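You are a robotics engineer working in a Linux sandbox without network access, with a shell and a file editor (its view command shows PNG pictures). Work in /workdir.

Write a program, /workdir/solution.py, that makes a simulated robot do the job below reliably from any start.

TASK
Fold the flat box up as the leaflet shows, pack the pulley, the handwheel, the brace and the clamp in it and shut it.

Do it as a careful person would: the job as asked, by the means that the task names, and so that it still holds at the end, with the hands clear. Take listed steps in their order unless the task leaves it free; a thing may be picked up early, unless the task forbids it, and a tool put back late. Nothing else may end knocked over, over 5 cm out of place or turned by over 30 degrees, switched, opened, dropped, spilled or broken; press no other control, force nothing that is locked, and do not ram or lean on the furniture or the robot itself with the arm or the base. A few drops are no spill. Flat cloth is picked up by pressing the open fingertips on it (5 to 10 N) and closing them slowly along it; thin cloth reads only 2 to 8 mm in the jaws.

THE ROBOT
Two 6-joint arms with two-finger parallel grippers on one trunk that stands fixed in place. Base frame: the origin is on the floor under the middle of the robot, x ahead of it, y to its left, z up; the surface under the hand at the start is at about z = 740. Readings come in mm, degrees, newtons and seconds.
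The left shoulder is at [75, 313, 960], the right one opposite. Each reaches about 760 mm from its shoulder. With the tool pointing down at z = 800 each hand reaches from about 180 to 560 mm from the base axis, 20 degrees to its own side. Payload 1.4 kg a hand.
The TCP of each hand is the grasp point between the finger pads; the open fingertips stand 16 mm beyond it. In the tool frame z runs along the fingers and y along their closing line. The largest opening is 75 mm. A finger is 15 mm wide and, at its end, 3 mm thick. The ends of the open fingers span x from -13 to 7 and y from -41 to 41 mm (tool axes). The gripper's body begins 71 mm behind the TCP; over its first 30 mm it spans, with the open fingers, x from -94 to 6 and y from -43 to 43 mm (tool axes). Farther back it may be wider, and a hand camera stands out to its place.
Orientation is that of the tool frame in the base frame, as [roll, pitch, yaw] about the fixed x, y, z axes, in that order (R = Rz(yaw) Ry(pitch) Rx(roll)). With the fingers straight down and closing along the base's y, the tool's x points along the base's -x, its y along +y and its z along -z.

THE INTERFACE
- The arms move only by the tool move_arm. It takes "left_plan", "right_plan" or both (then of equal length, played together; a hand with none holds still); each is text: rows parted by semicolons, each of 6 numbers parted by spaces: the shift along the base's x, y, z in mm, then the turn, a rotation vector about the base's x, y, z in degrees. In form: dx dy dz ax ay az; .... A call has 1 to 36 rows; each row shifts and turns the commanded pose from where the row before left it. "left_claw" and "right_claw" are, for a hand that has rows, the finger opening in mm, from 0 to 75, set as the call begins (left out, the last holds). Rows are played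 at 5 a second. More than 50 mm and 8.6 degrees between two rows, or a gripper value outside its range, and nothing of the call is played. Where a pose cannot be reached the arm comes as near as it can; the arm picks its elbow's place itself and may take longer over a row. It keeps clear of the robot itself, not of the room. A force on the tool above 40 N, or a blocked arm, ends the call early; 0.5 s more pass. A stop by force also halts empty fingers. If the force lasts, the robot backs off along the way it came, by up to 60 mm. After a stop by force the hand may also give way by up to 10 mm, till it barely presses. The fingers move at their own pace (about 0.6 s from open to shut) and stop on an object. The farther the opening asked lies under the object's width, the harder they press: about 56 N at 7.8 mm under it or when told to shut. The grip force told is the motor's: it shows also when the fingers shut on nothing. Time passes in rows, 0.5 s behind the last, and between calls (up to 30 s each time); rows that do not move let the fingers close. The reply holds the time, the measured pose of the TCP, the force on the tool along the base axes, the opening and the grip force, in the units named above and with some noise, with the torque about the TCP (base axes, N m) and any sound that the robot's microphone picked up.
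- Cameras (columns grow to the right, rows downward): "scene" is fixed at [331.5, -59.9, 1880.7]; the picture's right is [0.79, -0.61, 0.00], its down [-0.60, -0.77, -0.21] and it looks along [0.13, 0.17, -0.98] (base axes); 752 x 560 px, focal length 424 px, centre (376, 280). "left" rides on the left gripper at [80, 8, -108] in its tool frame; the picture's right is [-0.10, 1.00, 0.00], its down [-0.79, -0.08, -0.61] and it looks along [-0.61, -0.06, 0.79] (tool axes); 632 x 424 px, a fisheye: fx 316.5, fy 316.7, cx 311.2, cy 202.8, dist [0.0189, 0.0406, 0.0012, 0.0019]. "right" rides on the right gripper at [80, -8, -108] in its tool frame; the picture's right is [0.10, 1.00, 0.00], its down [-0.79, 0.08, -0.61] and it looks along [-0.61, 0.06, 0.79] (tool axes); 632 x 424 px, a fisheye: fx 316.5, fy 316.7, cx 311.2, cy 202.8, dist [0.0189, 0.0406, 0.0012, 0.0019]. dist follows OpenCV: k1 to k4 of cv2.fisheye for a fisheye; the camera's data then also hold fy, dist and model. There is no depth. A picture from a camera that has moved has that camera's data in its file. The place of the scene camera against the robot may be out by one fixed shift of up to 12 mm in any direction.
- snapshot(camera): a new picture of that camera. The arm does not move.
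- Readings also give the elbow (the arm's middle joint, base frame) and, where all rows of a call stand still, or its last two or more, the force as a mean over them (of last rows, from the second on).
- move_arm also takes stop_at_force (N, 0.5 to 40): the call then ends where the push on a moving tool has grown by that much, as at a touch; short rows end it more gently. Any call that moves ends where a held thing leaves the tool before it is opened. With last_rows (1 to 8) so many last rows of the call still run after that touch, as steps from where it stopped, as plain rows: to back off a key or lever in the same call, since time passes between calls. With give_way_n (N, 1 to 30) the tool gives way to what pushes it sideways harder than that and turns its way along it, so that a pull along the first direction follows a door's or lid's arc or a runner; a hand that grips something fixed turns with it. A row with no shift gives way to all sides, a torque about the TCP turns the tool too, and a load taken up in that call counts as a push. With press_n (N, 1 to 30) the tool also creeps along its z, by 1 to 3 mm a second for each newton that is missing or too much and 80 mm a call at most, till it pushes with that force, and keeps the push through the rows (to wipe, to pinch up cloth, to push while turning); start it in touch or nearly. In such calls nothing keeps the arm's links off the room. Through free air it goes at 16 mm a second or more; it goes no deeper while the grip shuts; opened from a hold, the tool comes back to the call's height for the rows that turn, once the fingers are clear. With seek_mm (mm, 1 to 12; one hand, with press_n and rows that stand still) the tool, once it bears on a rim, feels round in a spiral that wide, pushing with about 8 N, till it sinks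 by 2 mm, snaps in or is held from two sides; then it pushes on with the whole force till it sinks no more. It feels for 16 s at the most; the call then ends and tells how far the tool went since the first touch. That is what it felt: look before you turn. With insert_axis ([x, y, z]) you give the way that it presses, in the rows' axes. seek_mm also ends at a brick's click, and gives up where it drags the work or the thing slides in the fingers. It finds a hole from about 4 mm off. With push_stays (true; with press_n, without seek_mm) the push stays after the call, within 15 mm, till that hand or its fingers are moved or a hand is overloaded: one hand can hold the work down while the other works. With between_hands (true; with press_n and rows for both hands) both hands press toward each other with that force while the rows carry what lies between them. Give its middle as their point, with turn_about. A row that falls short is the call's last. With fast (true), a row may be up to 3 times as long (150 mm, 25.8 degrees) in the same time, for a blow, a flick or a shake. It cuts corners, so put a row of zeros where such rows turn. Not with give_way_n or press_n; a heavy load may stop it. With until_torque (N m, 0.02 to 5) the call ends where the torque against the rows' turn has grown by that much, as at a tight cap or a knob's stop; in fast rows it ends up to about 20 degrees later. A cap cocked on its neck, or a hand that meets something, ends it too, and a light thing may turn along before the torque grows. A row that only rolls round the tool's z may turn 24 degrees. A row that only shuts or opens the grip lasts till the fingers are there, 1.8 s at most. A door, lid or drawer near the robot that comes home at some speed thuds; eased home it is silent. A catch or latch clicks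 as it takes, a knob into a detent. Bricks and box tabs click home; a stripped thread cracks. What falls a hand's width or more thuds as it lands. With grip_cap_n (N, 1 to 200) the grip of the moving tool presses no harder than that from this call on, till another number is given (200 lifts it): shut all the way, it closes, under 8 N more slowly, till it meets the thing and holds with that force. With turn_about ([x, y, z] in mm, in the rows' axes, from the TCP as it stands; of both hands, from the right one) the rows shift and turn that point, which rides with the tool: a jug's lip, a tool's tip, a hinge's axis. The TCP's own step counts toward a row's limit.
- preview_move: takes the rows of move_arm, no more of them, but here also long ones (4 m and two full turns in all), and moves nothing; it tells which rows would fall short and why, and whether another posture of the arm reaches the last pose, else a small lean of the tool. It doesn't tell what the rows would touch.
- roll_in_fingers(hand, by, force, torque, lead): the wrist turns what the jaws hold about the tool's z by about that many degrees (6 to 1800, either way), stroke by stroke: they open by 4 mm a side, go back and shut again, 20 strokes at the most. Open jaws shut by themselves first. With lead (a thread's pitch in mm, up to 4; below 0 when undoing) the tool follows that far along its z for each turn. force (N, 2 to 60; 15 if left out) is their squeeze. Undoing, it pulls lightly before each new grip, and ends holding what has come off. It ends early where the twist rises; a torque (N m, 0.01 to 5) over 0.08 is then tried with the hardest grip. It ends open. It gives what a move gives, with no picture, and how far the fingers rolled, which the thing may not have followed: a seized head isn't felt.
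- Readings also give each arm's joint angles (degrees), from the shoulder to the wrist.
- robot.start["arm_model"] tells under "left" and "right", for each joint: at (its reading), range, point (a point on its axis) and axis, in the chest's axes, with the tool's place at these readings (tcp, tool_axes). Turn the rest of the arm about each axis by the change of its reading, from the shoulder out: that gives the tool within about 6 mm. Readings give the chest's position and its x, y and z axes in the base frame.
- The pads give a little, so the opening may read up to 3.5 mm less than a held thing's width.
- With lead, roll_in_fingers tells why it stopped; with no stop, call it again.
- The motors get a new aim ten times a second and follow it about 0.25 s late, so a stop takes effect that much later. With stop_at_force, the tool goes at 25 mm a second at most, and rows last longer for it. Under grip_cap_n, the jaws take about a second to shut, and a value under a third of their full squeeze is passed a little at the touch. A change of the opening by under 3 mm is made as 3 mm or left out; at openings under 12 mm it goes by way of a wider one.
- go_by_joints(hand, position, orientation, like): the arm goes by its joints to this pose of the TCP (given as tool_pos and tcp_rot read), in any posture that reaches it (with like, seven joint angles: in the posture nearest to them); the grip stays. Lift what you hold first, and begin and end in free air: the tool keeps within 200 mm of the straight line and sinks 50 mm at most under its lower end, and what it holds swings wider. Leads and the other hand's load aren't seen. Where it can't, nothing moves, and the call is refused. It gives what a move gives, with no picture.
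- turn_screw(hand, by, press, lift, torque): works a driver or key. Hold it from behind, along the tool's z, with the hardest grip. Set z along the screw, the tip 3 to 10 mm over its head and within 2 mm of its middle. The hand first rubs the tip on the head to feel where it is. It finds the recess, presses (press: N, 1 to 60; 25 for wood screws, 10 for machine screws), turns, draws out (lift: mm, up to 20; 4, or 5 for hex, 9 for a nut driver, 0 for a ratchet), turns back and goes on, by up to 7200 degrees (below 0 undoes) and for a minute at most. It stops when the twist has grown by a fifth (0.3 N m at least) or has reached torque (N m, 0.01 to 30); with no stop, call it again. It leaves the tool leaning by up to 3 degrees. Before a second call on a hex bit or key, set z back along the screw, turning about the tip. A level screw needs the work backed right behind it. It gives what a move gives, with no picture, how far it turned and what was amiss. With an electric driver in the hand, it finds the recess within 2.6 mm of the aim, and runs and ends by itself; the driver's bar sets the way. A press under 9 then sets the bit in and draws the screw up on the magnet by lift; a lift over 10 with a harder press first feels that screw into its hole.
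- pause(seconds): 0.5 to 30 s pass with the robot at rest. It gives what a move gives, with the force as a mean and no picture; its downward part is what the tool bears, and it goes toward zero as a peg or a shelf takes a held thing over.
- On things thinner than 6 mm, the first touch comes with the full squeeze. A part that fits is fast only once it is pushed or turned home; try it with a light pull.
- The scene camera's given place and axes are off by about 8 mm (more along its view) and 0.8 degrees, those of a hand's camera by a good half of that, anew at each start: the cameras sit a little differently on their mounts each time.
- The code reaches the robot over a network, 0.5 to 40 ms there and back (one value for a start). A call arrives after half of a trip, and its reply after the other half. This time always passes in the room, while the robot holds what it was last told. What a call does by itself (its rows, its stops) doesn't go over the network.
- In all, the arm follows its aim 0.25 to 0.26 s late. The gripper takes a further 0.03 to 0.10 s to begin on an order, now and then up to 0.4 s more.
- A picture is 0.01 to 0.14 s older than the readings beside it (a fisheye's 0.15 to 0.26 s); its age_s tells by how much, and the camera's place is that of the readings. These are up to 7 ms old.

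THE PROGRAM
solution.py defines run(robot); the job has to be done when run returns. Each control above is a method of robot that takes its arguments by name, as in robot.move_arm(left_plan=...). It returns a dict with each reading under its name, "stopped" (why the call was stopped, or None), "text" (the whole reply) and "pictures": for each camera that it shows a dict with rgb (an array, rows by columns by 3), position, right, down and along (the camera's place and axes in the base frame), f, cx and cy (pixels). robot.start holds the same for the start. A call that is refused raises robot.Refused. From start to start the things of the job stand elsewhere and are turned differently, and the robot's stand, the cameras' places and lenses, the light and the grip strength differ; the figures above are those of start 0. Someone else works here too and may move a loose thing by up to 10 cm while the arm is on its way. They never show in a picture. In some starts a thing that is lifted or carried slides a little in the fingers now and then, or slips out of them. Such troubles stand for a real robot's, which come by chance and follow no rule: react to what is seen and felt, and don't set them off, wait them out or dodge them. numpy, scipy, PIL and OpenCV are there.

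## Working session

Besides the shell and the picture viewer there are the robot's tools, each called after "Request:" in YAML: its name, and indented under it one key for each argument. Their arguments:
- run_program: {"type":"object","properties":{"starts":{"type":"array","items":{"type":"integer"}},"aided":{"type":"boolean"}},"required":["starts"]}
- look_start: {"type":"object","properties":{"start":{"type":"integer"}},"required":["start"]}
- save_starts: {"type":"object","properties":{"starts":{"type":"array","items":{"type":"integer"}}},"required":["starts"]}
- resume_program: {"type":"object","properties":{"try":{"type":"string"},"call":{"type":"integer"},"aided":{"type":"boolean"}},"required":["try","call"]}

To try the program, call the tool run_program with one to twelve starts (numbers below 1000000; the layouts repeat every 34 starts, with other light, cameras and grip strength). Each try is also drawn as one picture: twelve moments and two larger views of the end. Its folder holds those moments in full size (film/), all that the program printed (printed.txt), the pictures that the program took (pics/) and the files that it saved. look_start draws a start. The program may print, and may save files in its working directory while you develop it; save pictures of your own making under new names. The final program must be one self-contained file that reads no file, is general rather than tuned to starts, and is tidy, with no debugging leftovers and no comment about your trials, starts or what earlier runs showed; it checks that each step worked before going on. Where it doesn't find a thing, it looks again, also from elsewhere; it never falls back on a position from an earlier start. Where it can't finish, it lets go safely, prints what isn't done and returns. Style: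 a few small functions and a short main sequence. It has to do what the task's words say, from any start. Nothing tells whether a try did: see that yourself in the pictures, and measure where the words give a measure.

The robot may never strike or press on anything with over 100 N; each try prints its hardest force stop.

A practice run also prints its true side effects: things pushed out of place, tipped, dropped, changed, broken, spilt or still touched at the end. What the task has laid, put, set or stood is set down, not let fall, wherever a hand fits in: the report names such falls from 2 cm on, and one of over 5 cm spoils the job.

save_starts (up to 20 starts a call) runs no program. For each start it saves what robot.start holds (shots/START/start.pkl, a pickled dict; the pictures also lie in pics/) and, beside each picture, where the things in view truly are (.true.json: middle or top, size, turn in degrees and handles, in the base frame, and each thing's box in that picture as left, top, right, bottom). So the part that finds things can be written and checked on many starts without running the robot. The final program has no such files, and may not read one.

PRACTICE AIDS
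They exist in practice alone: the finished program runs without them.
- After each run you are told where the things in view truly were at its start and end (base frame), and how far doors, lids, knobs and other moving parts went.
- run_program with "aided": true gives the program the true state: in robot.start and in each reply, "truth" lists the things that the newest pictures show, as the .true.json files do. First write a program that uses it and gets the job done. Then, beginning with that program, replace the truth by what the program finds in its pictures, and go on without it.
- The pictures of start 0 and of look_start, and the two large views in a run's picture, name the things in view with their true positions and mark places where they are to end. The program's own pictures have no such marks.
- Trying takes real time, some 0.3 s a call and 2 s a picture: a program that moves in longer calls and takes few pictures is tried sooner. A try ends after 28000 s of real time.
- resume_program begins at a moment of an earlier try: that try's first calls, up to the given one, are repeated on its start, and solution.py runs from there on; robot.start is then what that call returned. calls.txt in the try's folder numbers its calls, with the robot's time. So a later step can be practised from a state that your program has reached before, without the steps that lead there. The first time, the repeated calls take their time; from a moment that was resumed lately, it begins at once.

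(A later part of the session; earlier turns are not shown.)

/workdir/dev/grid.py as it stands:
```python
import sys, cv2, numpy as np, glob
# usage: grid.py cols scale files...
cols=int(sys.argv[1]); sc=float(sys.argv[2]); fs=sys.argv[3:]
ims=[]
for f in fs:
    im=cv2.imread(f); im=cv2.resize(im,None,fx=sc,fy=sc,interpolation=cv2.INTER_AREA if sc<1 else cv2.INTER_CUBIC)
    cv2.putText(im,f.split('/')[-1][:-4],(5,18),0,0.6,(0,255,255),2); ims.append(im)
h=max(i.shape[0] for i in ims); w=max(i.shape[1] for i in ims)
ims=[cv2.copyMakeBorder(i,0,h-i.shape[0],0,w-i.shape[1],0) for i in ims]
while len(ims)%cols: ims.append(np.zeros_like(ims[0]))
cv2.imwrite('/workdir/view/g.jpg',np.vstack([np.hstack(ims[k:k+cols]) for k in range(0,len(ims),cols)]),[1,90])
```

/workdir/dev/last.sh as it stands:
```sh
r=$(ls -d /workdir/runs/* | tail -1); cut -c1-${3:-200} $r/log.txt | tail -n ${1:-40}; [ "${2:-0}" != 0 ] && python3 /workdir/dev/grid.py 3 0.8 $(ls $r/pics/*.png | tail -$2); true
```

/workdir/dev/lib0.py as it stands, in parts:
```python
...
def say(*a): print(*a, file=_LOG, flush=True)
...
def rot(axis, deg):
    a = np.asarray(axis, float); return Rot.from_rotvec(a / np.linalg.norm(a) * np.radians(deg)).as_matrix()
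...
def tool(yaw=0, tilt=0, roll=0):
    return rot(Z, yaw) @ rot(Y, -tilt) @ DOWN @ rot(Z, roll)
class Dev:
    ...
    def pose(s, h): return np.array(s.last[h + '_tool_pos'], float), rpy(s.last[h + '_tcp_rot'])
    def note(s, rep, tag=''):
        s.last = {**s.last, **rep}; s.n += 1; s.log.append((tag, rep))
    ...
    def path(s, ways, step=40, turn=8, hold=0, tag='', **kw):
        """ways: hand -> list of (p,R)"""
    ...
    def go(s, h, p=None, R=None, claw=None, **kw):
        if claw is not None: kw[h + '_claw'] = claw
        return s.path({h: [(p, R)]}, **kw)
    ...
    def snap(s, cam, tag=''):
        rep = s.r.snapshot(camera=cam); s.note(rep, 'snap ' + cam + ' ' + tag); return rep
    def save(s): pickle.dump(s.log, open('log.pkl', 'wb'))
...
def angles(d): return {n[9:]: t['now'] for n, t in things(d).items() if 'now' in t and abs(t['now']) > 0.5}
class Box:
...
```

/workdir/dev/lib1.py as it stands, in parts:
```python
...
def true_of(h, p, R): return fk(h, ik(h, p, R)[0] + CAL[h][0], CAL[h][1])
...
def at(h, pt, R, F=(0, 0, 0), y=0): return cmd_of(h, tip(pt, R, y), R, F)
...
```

View /workdir/view/g.jpg

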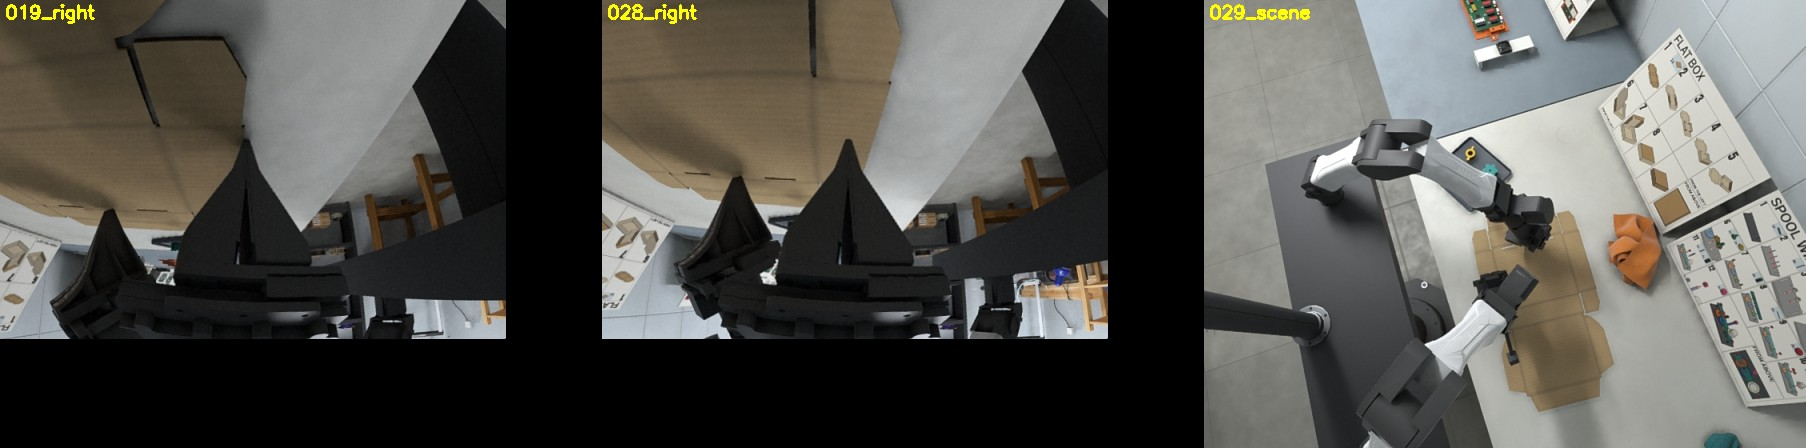

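```bash
cd /workdir; cat > dev/e2.py <<'E'
def run(robot):
    d = Dev(robot); d.n = 6; d.last = {**d.last}
    d.cmd['left'] = d.pose('left'); d.cmd['right'] = d.pose('right')
    d.snap('scene'); B = Box(d); B.yaw = 173.7; B.R = rot(Z, B.yaw)
    R = rot(B.R[:, 1], 12) @ rot(Z, B.yaw - 90) @ tool(0, 10); u = B.R[:, 0]; say(R, u)
    s = np.sign(R[:, 1] @ u) * 37.5
    d.go('right', [330, -300, 900], R, claw=75)
    def g(P, F=(0, 0, 0), **k):
        d.go('right', *at('right', P, R, F, y=s), **k); p, Q = true_of('right', *d.pose('right')); say('    tip', B.R.T @ (p + Q @ [0, s, 16] - B.c))
    y = 70
    g(B(152, y, 50)); g(B(152, y, 8)); g(B(152, y, 0), (0, 0, -3), step=3, hold=2)
    g(B(144, y, 0), (0, 0, -2), step=3, hold=2)
    g(B(144, y, 0), -3 * u - 2 * Z, step=3, hold=2)
    g(B(144, y, 0), -7 * u - Z, step=3, hold=2); d.snap('right')
    for a in (3, 6, 10, 16, 24, 32):
        c, sn = np.cos(np.radians(a)), np.sin(np.radians(a))
        g(B(96.5 + 47.5 * c, y, 47.5 * sn), -7 * (u * c + Z * sn) + 1 * (Z * c - u * sn), step=3, hold=2)
    d.snap('right')
    g(B(160, y, 25), step=10, hold=2)
    d.snap('right'); d.snap('scene')
    d.save()
E
cat dev/lib0.py dev/lib1.py dev/e2.py > solution.py
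```

```text
(no output)
```

Request:
resume_program:
  try: "008_start5"
  call: 6
  aided: true

```text
start 5: the program ran to its end; ended at 34 s after 19 calls; force stops 0; side effects: flatbox is still touched; picture: runs/009_start5/film.png
truly, at the start (base frame, mm): flat box middle [483.0, -30.0, 741.0], turned 174.0 degrees; pulley middle [395.0, 237.0, 753.0], turned 27.0 degrees; flat box inside top [483.0, -31.0, 743.0], turned 174.0 degrees; handwheel middle [465.0, 272.0, 753.0], turned 37.0 degrees; brace middle [360.0, 306.0, 753.0], turned 19.0 degrees; clamp middle [429.0, 342.0, 753.0], turned 52.0 degrees; order tray middle [412.0, 289.0, 745.0], turned 27.0 degrees; flat box right side middle [363.0, -16.0, 741.0], turned to 0.0 degrees (shut 90.0, open 0.0); flat box right back ear middle [351.0, -123.0, 741.0], turned to 0.0 degrees (shut 90.0, open 0.0); flat box right front ear middle [375.0, 93.0, 741.0], turned to -0.0 degrees (shut 90.0, open 0.0); flat box right lid wing middle [349.0, -230.0, 741.0], turned to 0.0 degrees (shut 90.0, open 0.0); flat box inner wall middle [501.0, 132.0, 741.0], turned to 0.0 degrees (shut 90.0, open 0.0); flat box back wall middle [471.0, -137.0, 741.0], turned to -0.0 degrees (shut 90.0, open 0.0); flat box wall top middle [498.0, 105.0, 741.0], turned to -0.0 degrees (shut 90.0, open 0.0); flat box front wall middle [495.0, 78.0, 741.0], turned to -0.0 degrees (shut 90.0, open 0.0); flat box lid middle [459.0, -240.0, 741.0], turned to 0.0 degrees (shut 90.0, open 0.0)
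truly, at the end (base frame, mm): flat box middle [486.0, -31.0, 742.0], turned 174.0 degrees; pulley middle [395.0, 237.0, 753.0], turned 27.0 degrees; flat box inside top [486.0, -32.0, 743.0], turned 174.0 degrees; handwheel middle [465.0, 272.0, 753.0], turned 37.0 degrees; brace middle [360.0, 306.0, 753.0], turned 19.0 degrees; clamp middle [429.0, 342.0, 753.0], turned 52.0 degrees; flat box front wall middle [496.0, 77.0, 742.0], turned to 0.5 degrees (shut 90.0, open 0.0); flat box wall top middle [499.0, 104.0, 742.0], turned to -0.0 degrees (shut 90.0, open 0.0); flat box right back ear middle [356.0, -126.0, 742.0], turned to -0.0 degrees (shut 90.0, open 0.0); flat box right side middle [366.0, -19.0, 742.0], turned to 0.8 degrees (shut 90.0, open 0.0); flat box inner wall middle [502.0, 131.0, 742.0], turned to -0.0 degrees (shut 90.0, open 0.0); flat box right front ear middle [377.0, 91.0, 742.0], turned to 0.2 degrees (shut 90.0, open 0.0); flat box left front ear middle [617.0, 67.0, 742.0], turned to 0.4 degrees (shut 90.0, open 0.0); flat box back wall middle [475.0, -138.0, 742.0], turned to -0.1 degrees (shut 90.0, open 0.0); flat box left side middle [606.0, -42.0, 742.0], turned to 0.0 degrees (shut 90.0, open 0.0); flat box right lid wing middle [355.0, -233.0, 741.0], turned to 0.0 degrees (shut 90.0, open 0.0)
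truly, parts that move: flat box right side turns from 90 (shut) to 0 (open) degrees: 0 at the start, 0 to 3.1 on the way, 0.8 at the end; flat box right back ear turns from 90 (shut) to 0 (open) degrees: 0 at the start, 0 to 0 on the way, -0 at the end; flat box right front ear turns from 90 (shut) to 0 (open) degrees: -0 at the start, -0 to 0.2 on the way, 0.2 at the end; flat box right lid wing turns from 90 (shut) to 0 (open) degrees: 0 at the start, 0 to 0 on the way, 0 at the end; flat box inner wall turns from 90 (shut) to 0 (open) degrees: 0 at the start, 0 to 0 on the way, -0 at the end; flat box back wall turns from 90 (shut) to 0 (open) degrees: -0 at the start, -0.2 to -0 on the way, -0.1 at the end; flat box wall top turns from 90 (shut) to 0 (open) degrees: -0 at the start, -0 to -0 on the way, -0 at the end; flat box front wall turns from 90 (shut) to 0 (open) degrees: -0 at the start, -0 to 0.5 on the way, 0.5 at the end
```

```bash
bash /workdir/dev/last.sh 30 4
```

```text
[[-0.1 -1.   0.2]
 [-1.   0.1  0.2]
 [-0.2 -0.2 -1. ]] [-1.   0.1  0. ]
8  r p [ 330.2 -299.4  900.1] e [0.2 0.6 0.1] [-0.4  0.2 -0.1] F [-0.8, 0.0, 2.6] w 74.9   {}
9  r p [358.6 -90.2 813. ] e [-1.6  1.8 -0.7] [-0.1  0.1  0. ] F [-1.6, -2.4, 1.0] w 74.9   {}
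    tip [153.8  68.4  49.3]
10  r p [358.9 -90.3 772.3] e [-0.7  1.8  1. ] [ 0.1 -0.   0. ] F [0.2, 0.1, 2.4] w 74.9   {}
    tip [152.9  68.3   9. ]
11  r p [357.  -91.6 762.1] e [-0.2  1.2  0.4] [-0.2 -0.2  0.1] F [0.3, 0.1, 1.3] w 74.9   {}
    tip [154.7  69.9  -1. ]
12  r p [364.8 -92.5 762.1] e [-1.   0.8 -0. ] [-0.2  0.  -0.1] F [-2.7, -0.9, 1.1] w 74.9   {}
    tip [146.8  69.9  -0.9]
13  r p [370.  -91.3 762.9] e [-5.   0.1 -1.7] [ 0.1  1.1 -0.2] F [-2.0, -1.3, -0.3] w 74.9   {}
    tip [141.3  67.9  -0.5]
14  r p [373.  -92.4 764.3] e [-14.9  -3.6  -4.6] [-1.   3.7 -0.3] F [-6.0, -2.7, -0.1] w 74.9   {'right side': 1.2}
    tip [138.   68.9   0.5]
16  r p [373.8 -92.8 766.8] e [-15.6  -4.4  -5.6] [-1.   3.7 -0.2] F [0.0, 1.4, -3.2] w 74.9   {'right side': 3.1}
    tip [137.   69.2   2.8]
17  r p [384.5 -87.9 771.7] e [-4.9  0.6 -3. ] [ 0.1  0.8 -0.4] F [-0.1, 0.4, -3.4] w 74.9   {'right side': 0.8}
    tip [125.9  62.5   6.8]
18  r p [388.3 -86.5 776.4] e [-1.2  2.2 -1.4] [ 0.5  0.  -0.1] F [0.9, 1.7, -0.9] w 74.9   {'right side': 0.8}
    tip [122.1  60.7  11.3]
19  r p [388.8 -87.5 780.8] e [-1.1  1.5 -1.3] [ 0.1  0.  -0.2] F [-1.2, -0.3, -1.0] w 74.9   {'right side': 0.8}
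    tip [121.6  61.8  15.6]
20  r p [390.2 -87.7 786.5] e [-0.7  1.9 -1.1] [ 0.1 -0.3 -0.2] F [0.0, 0.8, -1.4] w 74.9   {'right side': 0.8}
    tip [120.3  61.8  21.3]
21  r p [391.9 -89.5 791.2] e [-0.4  0.8 -1.4] [-0.3 -0.   0.2] F [0.0, 0.7, -2.2] w 74.9   {'right side': 0.8}
    tip [118.7  64.   26.1]
23  r p [352.9 -91.  788.4] e [ 1.   0.2 -0.1] [-0.1 -0.2 -0. ] F [-2.0, -1.8, 0.1] w 74.9   {'right side': 0.8}
    tip [159.   69.7  24.8]
```

```bash
cd /workdir; cat > dev/e2.py <<'E'
def run(robot):
    d = Dev(robot); d.n = 6; d.last = {**d.last}
    d.cmd['left'] = d.pose('left'); d.cmd['right'] = d.pose('right')
    d.snap('scene'); B = Box(d); B.yaw = 173.7; B.R = rot(Z, B.yaw)
    R = rot(B.R[:, 1], 12) @ rot(Z, B.yaw - 90) @ tool(0, 0); u = B.R[:, 0]
    s = np.sign(R[:, 1] @ u) * 37.5
    d.go('right', [330, -300, 900], R, claw=75)
    def g(P, F=(0, 0, 0), **k):
        d.go('right', *at('right', P, R, F, y=s), **k); p, Q = true_of('right', *d.pose('right')); say('    tip', B.R.T @ (p + Q @ [0, s, 16] - B.c))
    y = 70
    g(B(152, y, 50)); g(B(152, y, 8))
    for f in (0, 3, 6, 9, 12): g(B(152, y, 0), (0, 0, -f), step=3, hold=2)
    g(B(144, y, -1), -5 * u - 6 * Z, step=3, hold=2)
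    g(B(144, y, -1), -8 * u - 5 * Z, step=3, hold=2); d.snap('right')
    way = []
    for a in (0, 4, 8, 12, 16, 20):
        c, sn = np.cos(np.radians(a)), np.sin(np.radians(a))
        way.append(at('right', B(96.5 + 47.5 * c, y, 47.5 * sn - 2), R, -8 * (u * c + Z * sn) + 1 * (Z * c - u * sn), y=s))
    d.path({'right': way}, hold=2)
    d.snap('right')
    g(B(160, y, 15), step=10, hold=2)
    d.snap('right')
    d.save()
E
cat dev/lib0.py dev/lib1.py dev/e2.py > solution.py
```

```text
(no output)
```

Request:
resume_program:
  try: "008_start5"
  call: 6
  aided: true

```text
start 5: the program ran to its end; ended at 32 s after 16 calls; force stops 0; side effects: flatbox is still touched; picture: runs/010_start5/film.png
truly, at the start (base frame, mm): flat box middle [483.0, -30.0, 741.0], turned 174.0 degrees; pulley middle [395.0, 237.0, 753.0], turned 27.0 degrees; flat box inside top [483.0, -31.0, 743.0], turned 174.0 degrees; handwheel middle [465.0, 272.0, 753.0], turned 37.0 degrees; brace middle [360.0, 306.0, 753.0], turned 19.0 degrees; clamp middle [429.0, 342.0, 753.0], turned 52.0 degrees; order tray middle [412.0, 289.0, 745.0], turned 27.0 degrees; flat box right side middle [363.0, -16.0, 741.0], turned to 0.0 degrees (shut 90.0, open 0.0); flat box right back ear middle [351.0, -123.0, 741.0], turned to 0.0 degrees (shut 90.0, open 0.0); flat box right front ear middle [375.0, 93.0, 741.0], turned to -0.0 degrees (shut 90.0, open 0.0); flat box right lid wing middle [349.0, -230.0, 741.0], turned to 0.0 degrees (shut 90.0, open 0.0); flat box inner wall middle [501.0, 132.0, 741.0], turned to 0.0 degrees (shut 90.0, open 0.0); flat box back wall middle [471.0, -137.0, 741.0], turned to -0.0 degrees (shut 90.0, open 0.0); flat box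 wall top middle [498.0, 105.0, 741.0], turned to -0.0 degrees (shut 90.0, open 0.0); flat box front wall middle [495.0, 78.0, 741.0], turned to -0.0 degrees (shut 90.0, open 0.0); flat box lid middle [459.0, -240.0, 741.0], turned to 0.0 degrees (shut 90.0, open 0.0)
truly, at the end (base frame, mm): flat box middle [487.0, -31.0, 742.0], turned 175.0 degrees; flat box inside top [487.0, -32.0, 743.0], turned 175.0 degrees; handwheel middle [465.0, 272.0, 753.0], turned 37.0 degrees; clamp middle [429.0, 342.0, 753.0], turned 52.0 degrees; flat box front wall middle [497.0, 77.0, 742.0], turned to 0.5 degrees (shut 90.0, open 0.0); flat box right back ear middle [357.0, -127.0, 742.0], turned to 0.0 degrees (shut 90.0, open 0.0); flat box wall top middle [499.0, 104.0, 742.0], turned to -0.0 degrees (shut 90.0, open 0.0); flat box right side middle [367.0, -20.0, 742.0], turned to 0.7 degrees (shut 90.0, open 0.0); flat box inner wall middle [502.0, 131.0, 742.0], turned to -0.0 degrees (shut 90.0, open 0.0); flat box right front ear middle [377.0, 90.0, 742.0], turned to 0.2 degrees (shut 90.0, open 0.0); flat box left front ear middle [617.0, 68.0, 742.0], turned to 0.4 degrees (shut 90.0, open 0.0); flat box back wall middle [477.0, -138.0, 742.0], turned to -0.2 degrees (shut 90.0, open 0.0); flat box left side middle [607.0, -42.0, 742.0], turned to 0.0 degrees (shut 90.0, open 0.0); flat box right lid wing middle [357.0, -234.0, 742.0], turned to 0.0 degrees (shut 90.0, open 0.0); flat box lid middle [467.0, -241.0, 741.0], turned to 0.1 degrees (shut 90.0, open 0.0); flat box left back ear middle [597.0, -149.0, 742.0], turned to -0.0 degrees (shut 90.0, open 0.0)
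truly, parts that move: flat box right side turns from 90 (shut) to 0 (open) degrees: 0 at the start, 0 to 0.7 on the way, 0.7 at the end; flat box right back ear turns from 90 (shut) to 0 (open) degrees: 0 at the start, 0 to 0 on the way, 0 at the end; flat box right front ear turns from 90 (shut) to 0 (open) degrees: -0 at the start, -0 to 0.2 on the way, 0.2 at the end; flat box right lid wing turns from 90 (shut) to 0 (open) degrees: 0 at the start, 0 to 0 on the way, 0 at the end; flat box inner wall turns from 90 (shut) to 0 (open) degrees: 0 at the start, 0 to 0 on the way, -0 at the end; flat box back wall turns from 90 (shut) to 0 (open) degrees: -0 at the start, -0.2 to -0 on the way, -0.2 at the end; flat box wall top turns from 90 (shut) to 0 (open) degrees: -0 at the start, -0 to -0 on the way, -0 at the end; flat box front wall turns from 90 (shut) to 0 (open) degrees: -0 at the start, -0 to 0.5 on the way, 0.5 at the end
```

```bash
bash /workdir/dev/last.sh 19 3
```

```text
10  r p [360.3 -88.2 774.5] e [-0.1  1.3  1.4] [ 0.2 -0.3 -0.1] F [-0.8, 0.6, 2.8] w 74.9   {}
    tip [152.2  68.6   9.3]
11  r p [360.6 -88.3 765.6] e [0.3 1.2 0.6] [ 0.2 -0.3 -0.2] F [0.3, 0.1, 0.9] w 74.9   {}
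    tip [151.8  68.6   0.5]
12  r p [359.7 -88.3 764.1] e [0.9 0.5 0.8] [-0.  -0.3 -0.2] F [-1.9, -0.7, 0.9] w 74.9   {}
    tip [152.8  68.6  -0.8]
13  r p [358.7 -87.  762.9] e [1.4 1.1 1.2] [-0.2 -0.4 -0.1] F [0.7, 1.2, 1.9] w 74.9   {}
    tip [154.1  67.5  -1.8]
14  r p [358.4 -86.6 762.5] e [2.7 0.9 2.4] [-0.5 -0.6  0. ] F [1.0, 1.4, 3.0] w 74.9   {}
    tip [154.5  67.2  -2.1]
15  r p [357.9 -86.5 762. ] e [3.7 0.3 3.5] [-0.6 -1.   0.1] F [2.7, 2.0, 6.4] w 74.9   {}
    tip [155.   67.1  -2.5]
16  r p [371.6 -87.4 763.3] e [-7.7 -1.6 -0.3] [-0.5  2.1 -0.2] F [-3.1, -1.7, 1.1] w 74.9   {}
    tip [140.8  66.6  -1.7]
17  r p [372.9 -87.7 763.8] e [-15.3  -3.4  -2.6] [-0.8  4.  -0.3] F [-2.1, 3.3, 0.9] w 74.9   {}
    tip [139.3  66.8  -1.4]
19  r p [391.5 -84.2 782.3] e [-0.9  1.3 -1.2] [ 0.1  0.3 -0.1] F [-1.9, -2.0, 0.0] w 74.9   {'right side': 0.7}
21  r p [353.8 -87.7 780. ] e [ 1.2  1.  -0.2] [-0.  -0.2  0.2] F [0.1, 0.0, -0.1] w 74.9   {'right side': 0.7}
    tip [158.8  69.   14.7]
```

View /workdir/view/g.jpg

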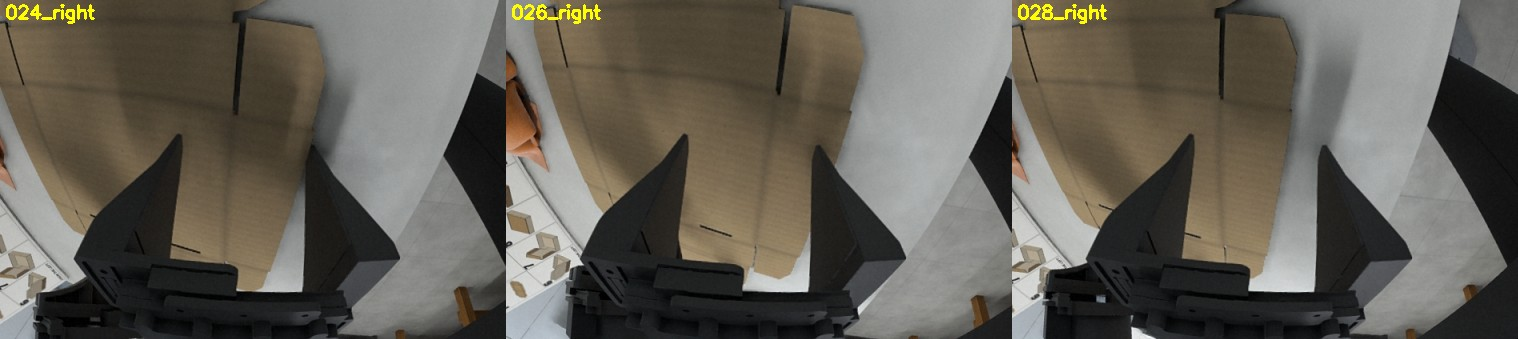

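```bash
cd /workdir; cat > dev/e2.py <<'E'
def run(robot):
    d = Dev(robot); d.n = 6; d.last = {**d.last}
    d.cmd['left'] = d.pose('left'); d.cmd['right'] = d.pose('right')
    d.snap('scene'); B = Box(d); B.yaw = 173.7; B.R = rot(Z, B.yaw)
    def g(P, F=(0, 0, 0), **k):
        d.go('right', *at('right', P, R, F, y=s), **k); p, Q = true_of('right', *d.pose('right')); say('    tip', B.R.T @ (p + Q @ [0, s, 16] - B.c))
    u = B.R[:, 1]
    R = rot(B.R[:, 0], -15) @ rot(Z, B.yaw - 180) @ tool(0, 0); say(R, u)
    s = np.sign(R[:, 1] @ u) * 37.5
    d.go('right', [400, -400, 900], R, claw=75)
    g(B(0, 338, 50)); g(B(0, 338, 8)); g(B(0, 338, -2), -6 * Z, step=3, hold=2)
    g(B(0, 328, -2), -4 * u - 5 * Z, step=3, hold=2)
    for z in (-2, 0, 2, 5, 10, 20, 30): g(B(0, 328, z), -5 * u, step=3, hold=1)
    d.snap('right')
    g(B(0, 345, 30), step=10, hold=2)
    R = rot(B.R[:, 0], -15) @ rot(Z, B.yaw - 180) @ tool(0, 10)
    g(B(130, 146, 50)); g(B(130, 146, 8)); g(B(130, 146, -2), -6 * Z, step=3, hold=2)
    g(B(126, 135, -2), -3 * u - 5 * Z, step=3, hold=2)
    for z in (-2, 0, 2, 5, 10, 20): g(B(126, 135, z), -4 * u, step=3, hold=1)
    d.snap('right')
    g(B(130, 155, 20), step=10, hold=2)
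    d.snap('right')
    d.save()
E
cat dev/lib0.py dev/lib1.py dev/e2.py > solution.py
```

```text
(no output)
```

Request:
resume_program:
  try: "008_start5"
  call: 6
  aided: true

```text
start 5: the program ran to its end; ended at 45 s after 28 calls; force stops 0; side effects: flatbox is still touched; picture: runs/011_start5/film.png
truly, at the start (base frame, mm): flat box middle [483.0, -30.0, 741.0], turned 174.0 degrees; pulley middle [395.0, 237.0, 753.0], turned 27.0 degrees; flat box inside top [483.0, -31.0, 743.0], turned 174.0 degrees; handwheel middle [465.0, 272.0, 753.0], turned 37.0 degrees; brace middle [360.0, 306.0, 753.0], turned 19.0 degrees; clamp middle [429.0, 342.0, 753.0], turned 52.0 degrees; order tray middle [412.0, 289.0, 745.0], turned 27.0 degrees; flat box right side middle [363.0, -16.0, 741.0], turned to 0.0 degrees (shut 90.0, open 0.0); flat box right back ear middle [351.0, -123.0, 741.0], turned to 0.0 degrees (shut 90.0, open 0.0); flat box right front ear middle [375.0, 93.0, 741.0], turned to -0.0 degrees (shut 90.0, open 0.0); flat box right lid wing middle [349.0, -230.0, 741.0], turned to 0.0 degrees (shut 90.0, open 0.0); flat box inner wall middle [501.0, 132.0, 741.0], turned to 0.0 degrees (shut 90.0, open 0.0); flat box back wall middle [471.0, -137.0, 741.0], turned to -0.0 degrees (shut 90.0, open 0.0); flat box wall top middle [498.0, 105.0, 741.0], turned to -0.0 degrees (shut 90.0, open 0.0); flat box front wall middle [495.0, 78.0, 741.0], turned to -0.0 degrees (shut 90.0, open 0.0); flat box lid middle [459.0, -240.0, 741.0], turned to 0.0 degrees (shut 90.0, open 0.0)
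truly, at the end (base frame, mm): flat box middle [484.0, -30.0, 741.0], turned 173.0 degrees; pulley middle [395.0, 237.0, 753.0], turned 27.0 degrees; flat box inside top [483.0, -32.0, 743.0], turned 173.0 degrees; handwheel middle [465.0, 272.0, 753.0], turned 37.0 degrees; brace middle [360.0, 306.0, 753.0], turned 19.0 degrees; clamp middle [429.0, 342.0, 753.0], turned 52.0 degrees; flat box front wall middle [496.0, 78.0, 742.0], turned to 0.1 degrees (shut 90.0, open 0.0); flat box right back ear middle [352.0, -123.0, 742.0], turned to 0.4 degrees (shut 90.0, open 0.0); flat box wall top middle [499.0, 105.0, 742.0], turned to -0.0 degrees (shut 90.0, open 0.0); flat box inner wall middle [502.0, 131.0, 742.0], turned to -0.0 degrees (shut 90.0, open 0.0); flat box right lid wing middle [349.0, -231.0, 742.0], turned to 0.1 degrees (shut 90.0, open 0.0); flat box right front ear middle [376.0, 93.0, 742.0], turned to 0.0 degrees (shut 90.0, open 0.0); flat box right side middle [364.0, -16.0, 742.0], turned to 0.0 degrees (shut 90.0, open 0.0); flat box left front ear middle [616.0, 65.0, 742.0], turned to 0.0 degrees (shut 90.0, open 0.0); flat box back wall middle [471.0, -138.0, 742.0], turned to -0.0 degrees (shut 90.0, open 0.0); flat box left side middle [603.0, -44.0, 742.0], turned to 0.0 degrees (shut 90.0, open 0.0)
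truly, parts that move: flat box right side turns from 90 (shut) to 0 (open) degrees: 0 at the start, 0 to 0 on the way, 0 at the end; flat box right back ear turns from 90 (shut) to 0 (open) degrees: 0 at the start, -0.1 to 4.9 on the way, 0.4 at the end; flat box right front ear turns from 90 (shut) to 0 (open) degrees: -0 at the start, -0 to -0 on the way, 0 at the end; flat box right lid wing turns from 90 (shut) to 0 (open) degrees: 0 at the start, 0 to 0.1 on the way, 0.1 at the end; flat box inner wall turns from 90 (shut) to 0 (open) degrees: 0 at the start, 0 to 0 on the way, -0 at the end; flat box back wall turns from 90 (shut) to 0 (open) degrees: -0 at the start, -0.1 to 3.9 on the way, -0 at the end; flat box wall top turns from 90 (shut) to 0 (open) degrees: -0 at the start, -0 to -0 on the way, -0 at the end; flat box front wall turns from 90 (shut) to 0 (open) degrees: -0 at the start, -0 to 0.1 on the way, 0.1 at the end
```

```bash
bash /workdir/dev/last.sh 50 3
```

```text
[[-1.   0.1  0. ]
 [ 0.1  1.   0.3]
 [-0.   0.3 -1. ]] [-0.1 -1.   0. ]
8  r p [ 399.1 -399.9  900. ] e [-0.9  0.1  0. ] [-0.2  0.1  0.2] F [-3.5, 1.5, 1.6] w 74.9   {}
9  r p [ 448.9 -331.5  819.1] e [-0.4  1.   1.1] [-0.3 -0.2  0.1] F [-6.4, 1.4, 0.3] w 74.9   {}
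    tip [  0.3 337.1  51.2]
10  r p [ 448.5 -331.5  776.7] e [-0.3  0.8  1.1] [-0.2  0.1  0.2] F [-6.3, 1.0, 3.0] w 74.9   {}
    tip [  0.3 337.3   9.2]
11  r p [ 450.8 -332.8  765.4] e [-0.2  2.5  4.1] [ 0.5  0.2 -0.1] F [0.8, 0.2, 4.9] w 74.9   {}
    tip [ -2.5 338.4  -1.8]
12  r p [ 450.6 -328.6  764.7] e [ -1.5 -11.9   0.9] [-3.1 -0.1  0.9] F [1.8, -4.9, 4.0] w 74.9   {}
    tip [ -2.3 334.7  -1.8]
13  r p [ 451.1 -322.2  766.4] e [  0.7 -10.   -1.6] [-3.  -0.3  0.8] F [3.3, -2.9, 0.0] w 74.9   {}
    tip [ -1.6 327.6  -0.9]
14  r p [ 450.8 -322.   767.5] e [ 0.4 -9.7 -2.5] [-3.  -0.5  0.8] F [3.3, -4.4, -1.1] w 74.9   {}
    tip [ -1.4 327.4   0.2]
15  r p [ 450.9 -321.9  768.6] e [ 0.5 -9.6 -3.4] [-3.  -0.4  0.8] F [0.1, -3.5, -2.0] w 74.9   {}
    tip [ -1.4 327.3   1.3]
16  r p [ 451.  -321.7  771.8] e [ 0.5 -9.4 -3.2] [-3.  -0.4  0.8] F [0.1, -3.3, -0.9] w 74.9   {'lid': 0.8, 'back wall': 0.6}
    tip [ -1.4 327.1   4.4]
17  r p [ 451.  -321.8  776.1] e [ 0.5 -9.5 -4. ] [-3.  -0.4  0.7] F [0.8, -2.3, -1.4] w 74.9   {'lid': 1.3, 'back wall': 1.1}
    tip [ -1.3 327.2   8.7]
18  r p [ 451.2 -321.6  786.5] e [ 0.6 -9.3 -3.7] [-2.9 -0.4  0.7] F [1.1, -2.0, -1.8] w 74.9   {'lid': 2.6, 'back wall': 2.5}
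    tip [ -1.4 326.9  18.9]
19  r p [ 451.1 -320.6  796.9] e [ 0.3 -8.2 -3.4] [-2.7 -0.4  0.7] F [1.9, -2.0, -1.5] w 74.9   {'lid': 3.9, 'back wall': 3.9}
    tip [ -1.  325.8  29.1]
21  r p [ 448.3 -338.9  798.1] e [-0.   0.4  0.2] [ 0.  -0.  -0.2] F [-2.3, 0.4, 0.6] w 74.9   {}
    tip [  0.1 344.6  30.2]
22  r p [ 338.2 -130.9  814.8] e [-0.1 -0.1 -0.5] [-0.2  0.   0.2] F [3.6, 2.4, -0.9] w 74.9   {}
    tip [130.  146.2  49.5]
23  r p [ 336.8 -130.9  774.3] e [-0.9 -0.1  1.4] [-0.1  0.   0.2] F [-0.2, -0.3, 2.1] w 74.9   {}
    tip [130.8 146.2   9.4]
24  r p [ 334.4 -134.   762.6] e [-0.8  0.7  2.5] [ 0.   0.2 -0. ] F [-2.0, -1.2, 7.1] w 74.9   {}
    tip [132.9 150.   -1.8]
25  r p [ 335.  -131.   761.6] e [ -9.2 -14.   -0.9] [-3.8  2.1  0.3] F [-3.3, -6.2, 10.7] w 74.9   {}
    tip [133.  147.6  -2.1]
26  r p [ 341.2 -119.7  763.7] e [-6.  -8.3 -2.1] [-2.3  1.2  0.4] F [0.7, -2.7, 4.2] w 74.9   {}
    tip [127.7 134.3  -1.3]
27  r p [ 341.4 -119.6  764. ] e [-5.8 -8.2 -3.8] [-2.3  1.2  0.4] F [0.0, -1.0, -0.1] w 74.9   {}
    tip [127.5 134.2  -1. ]
28  r p [ 341.7 -119.7  765.4] e [-5.5 -8.2 -4.5] [-2.3  1.1  0.4] F [-0.3, -2.1, -1.9] w 74.9   {'right back ear': 1.4}
    tip [127.2 134.2   0.5]
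29  r p [ 341.9 -119.4  768.9] e [-5.3 -7.9 -4. ] [-2.3  1.1  0.4] F [-1.6, -3.0, -2.6] w 74.9   {'right back ear': 4.9}
    tip [127.1 133.9   3.9]
30  r p [ 346.  -114.6  776.3] e [-1.3 -3.1 -1.6] [-1.   0.3  0.1] F [0.2, 0.1, -1.5] w 74.9   {}
    tip [123.6 128.1  10.8]
31  r p [ 348.  -113.6  786.4] e [ 0.6 -2.1 -1.6] [-0.7 -0.3  0.1] F [2.4, 0.3, -1.0] w 74.9   {}
    tip [121.6 126.7  20.8]
33  r p [ 336.8 -138.9  785.2] e [0.  0.7 0.2] [-0.1 -0.  -0.2] F [4.0, 1.1, -1.9] w 74.9   {}
    tip [130.1 154.3  20.2]
```

View /workdir/view/g.jpg

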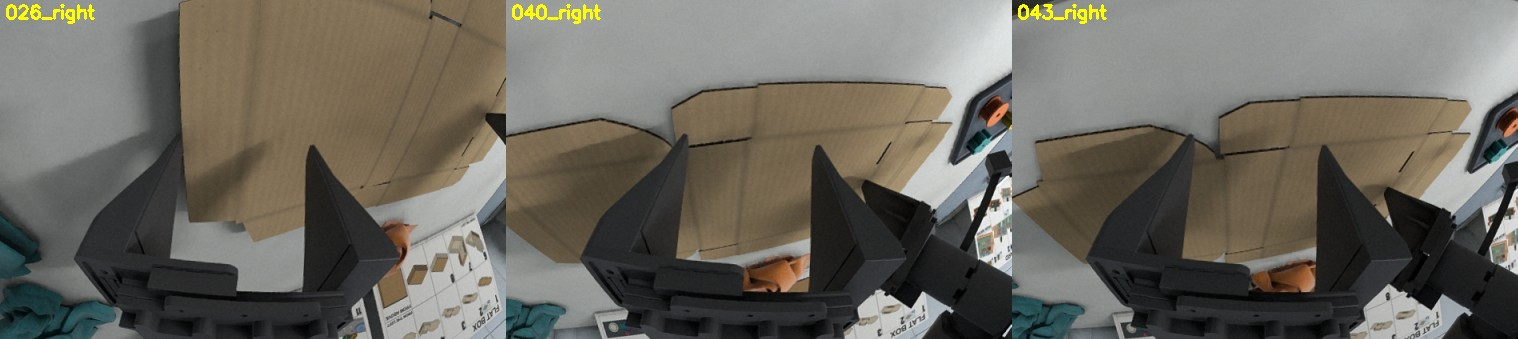

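```bash
cd /workdir; cat > dev/e2.py <<'E'
def run(robot):
    d = Dev(robot); d.n = 6; d.last = {**d.last}
    d.cmd['left'] = d.pose('left'); d.cmd['right'] = d.pose('right')
    d.snap('scene'); B = Box(d); B.yaw = 173.7; B.R = rot(Z, B.yaw)
    def g(P, F=(0, 0, 0), **k):
        d.go('right', *at('right', P, R, F, y=s), **k); p, Q = true_of('right', *d.pose('right')); say('    tip', B.R.T @ (p + Q @ [0, s, 16] - B.c))
    u = B.R[:, 1]
    R0 = R = rot(B.R[:, 0], -10) @ rot(Z, B.yaw - 180) @ tool(0, 0)
    s = np.sign(R[:, 1] @ u) * 37.5
    d.go('right', [400, -400, 900], R, claw=75)
    g(B(0, 336, 50)); g(B(0, 336, 8)); g(B(0, 336, -2), -4 * Z, step=3, hold=2)
    g(B(0, 328, -2), -5 * u - 4 * Z, step=3, hold=2)
    for a in (0, 2, 5, 10, 15, 20, 25, 30, 35):
        Q = rot(B.R[:, 0], a); R = rot(B.R[:, 0], a * .6) @ R0
        g(B(0, 100, 0) + Q @ u * 228 - 2 * Z, -7 * Q @ u, step=10, hold=1)
    d.snap('right')
    g(B(0, 100, 0) + Q @ u * 260, step=20, hold=2)
    d.snap('scene')
    rep = robot.pause(seconds=10); d.note(rep); say(angles(d))
    d.save()
E
cat dev/lib0.py dev/lib1.py dev/e2.py > solution.py
```

```text
(no output)
```

Request:
resume_program:
  try: "008_start5"
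  call: 6
  aided: true

```text
start 5: the program ran to its end; ended at 41 s after 19 calls; force stops 0; side effects: flatbox is still touched; picture: runs/012_start5/film.png
truly, at the start (base frame, mm): flat box middle [483.0, -30.0, 741.0], turned 174.0 degrees; pulley middle [395.0, 237.0, 753.0], turned 27.0 degrees; flat box inside top [483.0, -31.0, 743.0], turned 174.0 degrees; handwheel middle [465.0, 272.0, 753.0], turned 37.0 degrees; brace middle [360.0, 306.0, 753.0], turned 19.0 degrees; clamp middle [429.0, 342.0, 753.0], turned 52.0 degrees; order tray middle [412.0, 289.0, 745.0], turned 27.0 degrees; flat box right side middle [363.0, -16.0, 741.0], turned to 0.0 degrees (shut 90.0, open 0.0); flat box right back ear middle [351.0, -123.0, 741.0], turned to 0.0 degrees (shut 90.0, open 0.0); flat box right front ear middle [375.0, 93.0, 741.0], turned to -0.0 degrees (shut 90.0, open 0.0); flat box right lid wing middle [349.0, -230.0, 741.0], turned to 0.0 degrees (shut 90.0, open 0.0); flat box inner wall middle [501.0, 132.0, 741.0], turned to 0.0 degrees (shut 90.0, open 0.0); flat box back wall middle [471.0, -137.0, 741.0], turned to -0.0 degrees (shut 90.0, open 0.0); flat box wall top middle [498.0, 105.0, 741.0], turned to -0.0 degrees (shut 90.0, open 0.0); flat box front wall middle [495.0, 78.0, 741.0], turned to -0.0 degrees (shut 90.0, open 0.0); flat box lid middle [459.0, -240.0, 741.0], turned to 0.0 degrees (shut 90.0, open 0.0)
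truly, at the end (base frame, mm): flat box middle [484.0, -30.0, 742.0], turned 174.0 degrees; flat box inside top [483.0, -32.0, 743.0], turned 174.0 degrees; handwheel middle [465.0, 272.0, 753.0], turned 37.0 degrees; clamp middle [429.0, 342.0, 753.0], turned 52.0 degrees; flat box front wall middle [496.0, 78.0, 742.0], turned to 0.8 degrees (shut 90.0, open 0.0); flat box wall top middle [499.0, 105.0, 742.0], turned to -0.0 degrees (shut 90.0, open 0.0); flat box inner wall middle [502.0, 131.0, 743.0], turned to -0.0 degrees (shut 90.0, open 0.0); flat box right front ear middle [376.0, 93.0, 742.0], turned to 0.7 degrees (shut 90.0, open 0.0); flat box left front ear middle [616.0, 66.0, 742.0], turned to 0.6 degrees (shut 90.0, open 0.0); flat box right side middle [364.0, -16.0, 742.0], turned to 0.0 degrees (shut 90.0, open 0.0); flat box lid flap middle [449.0, -337.0, 755.0], turned to 0.9 degrees (shut 90.0, open 0.0); flat box left side middle [603.0, -44.0, 742.0], turned to 0.0 degrees (shut 90.0, open 0.0); flat box lid middle [460.0, -240.0, 747.0], turned to 4.4 degrees (shut 90.0, open 0.0); flat box back wall middle [471.0, -138.0, 742.0], turned to -0.1 degrees (shut 90.0, open 0.0); flat box left lid wing middle [569.0, -255.0, 748.0], turned to 0.0 degrees (shut 90.0, open 0.0); flat box right lid wing middle [350.0, -230.0, 748.0], turned to 0.0 degrees (shut 90.0, open 0.0)
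truly, parts that move: flat box right side turns from 90 (shut) to 0 (open) degrees: 0 at the start, 0 to 0 on the way, 0 at the end; flat box right back ear turns from 90 (shut) to 0 (open) degrees: 0 at the start, 0 to 0 on the way, -0 at the end; flat box right front ear turns from 90 (shut) to 0 (open) degrees: -0 at the start, -0 to 0.7 on the way, 0.7 at the end; flat box right lid wing turns from 90 (shut) to 0 (open) degrees: 0 at the start, 0 to 0 on the way, 0 at the end; flat box inner wall turns from 90 (shut) to 0 (open) degrees: 0 at the start, 0 to 0 on the way, -0 at the end; flat box back wall turns from 90 (shut) to 0 (open) degrees: -0 at the start, -0.1 to 12.2 on the way, -0.1 at the end; flat box wall top turns from 90 (shut) to 0 (open) degrees: -0 at the start, -0 to -0 on the way, -0 at the end; flat box front wall turns from 90 (shut) to 0 (open) degrees: -0 at the start, -0 to 0.8 on the way, 0.8 at the end
```

```bash
bash /workdir/dev/last.sh 23
```

```text
12  r p [ 451.9 -320.7  762.5] e [-0.3 -9.1  0.8] [-2.4  0.1  0.7] F [-0.2, -3.5, 3.8] w 74.9   {}
    tip [ -2.5 327.8  -2. ]
13  r p [ 451.8 -320.   763.4] e [  0.8 -14.   -1.8] [-3.9 -0.2  1. ] F [-0.1, -4.4, 0.6] w 74.9   {}
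    tip [ -2.2 327.   -1.2]
14  r p [ 451.7 -319.6  768.8] e [  0.3 -14.1  -3.3] [-3.6 -0.4  1.1] F [5.1, -5.8, -2.5] w 74.9   {'lid': 0.9, 'back wall': 0.6}
    tip [ -2.2 326.9   4.8]
15  r p [ 451.7 -318.4  779.1] e [ -0.2 -14.1  -3.3] [-3.5 -0.1  1.3] F [0.4, -5.3, -2.1] w 74.9   {'lid': 2.5, 'back wall': 2.0}
    tip [ -2.  326.2  16. ]
16  r p [ 452.5 -315.1  797.5] e [ -0.6 -14.   -2. ] [-3.5  0.4  1.4] F [-0.9, -4.3, -0.2] w 74.9   {'lid': 5.5, 'back wall': 4.4}
    tip [ -2.2 323.7  36. ]
17  r p [ 453.1 -310.6  815.3] e [ -1.4 -14.3  -0.9] [-3.6  0.4  1.2] F [-0.5, -5.2, -1.0] w 74.9   {'lid flap': 0.8, 'lid': 8.3, 'back wall': 6.7}
    tip [ -2.1 319.9  55.6]
18  r p [ 454.2 -304.5  831.7] e [ -1.9 -14.5  -0.8] [-4.   0.7  1.5] F [-0.9, -5.4, -0.1] w 74.9   {'lid flap': 1.6, 'lid': 11.1, 'back wall': 8.8}
    tip [ -2.4 314.3  73.9]
19  r p [ 455.1 -296.3  849.6] e [ -2.8 -14.1   1.4] [-3.7  0.9  1.2] F [-4.0, -4.8, 0.8] w 74.9   {'lid flap': 2.5, 'lid': 14.0, 'back wall': 11.4}
    tip [ -1.9 306.5  93.3]
20  r p [ 456.3 -286.6  865.9] e [ -3.6 -13.7   2.8] [-3.6  0.9  1. ] F [-3.3, -3.9, 1.1] w 74.9   {'lid flap': 2.9, 'lid': 18.9, 'back wall': 12.2}
    tip [ -1.7 297.  111.2]
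21  r p [ 458.  -275.2  881.1] e [ -4.  -12.9   3.8] [-3.2  1.3  1.3] F [-4.9, -3.8, 2.2] w 74.9   {'lid flap': 2.9, 'lid': 24.8, 'back wall': 12.2}
    tip [ -1.9 285.6 127.8]
23  r p [ 454.1 -301.3  902.1] e [ 0.6  0.5 -0.1] [ 0.1 -0.1 -0. ] F [5.8, 1.5, 0.0] w 74.9   {'front wall': 0.8, 'right front ear': 0.7, 'left front ear': 0.7, 'lid flap': 0.9, 'lid': 4.4}
    tip [ -0.6 312.4 149. ]
{'front wall': 0.8, 'right front ear': 0.7, 'left front ear': 0.6, 'lid flap': 0.9, 'lid': 4.4}
```

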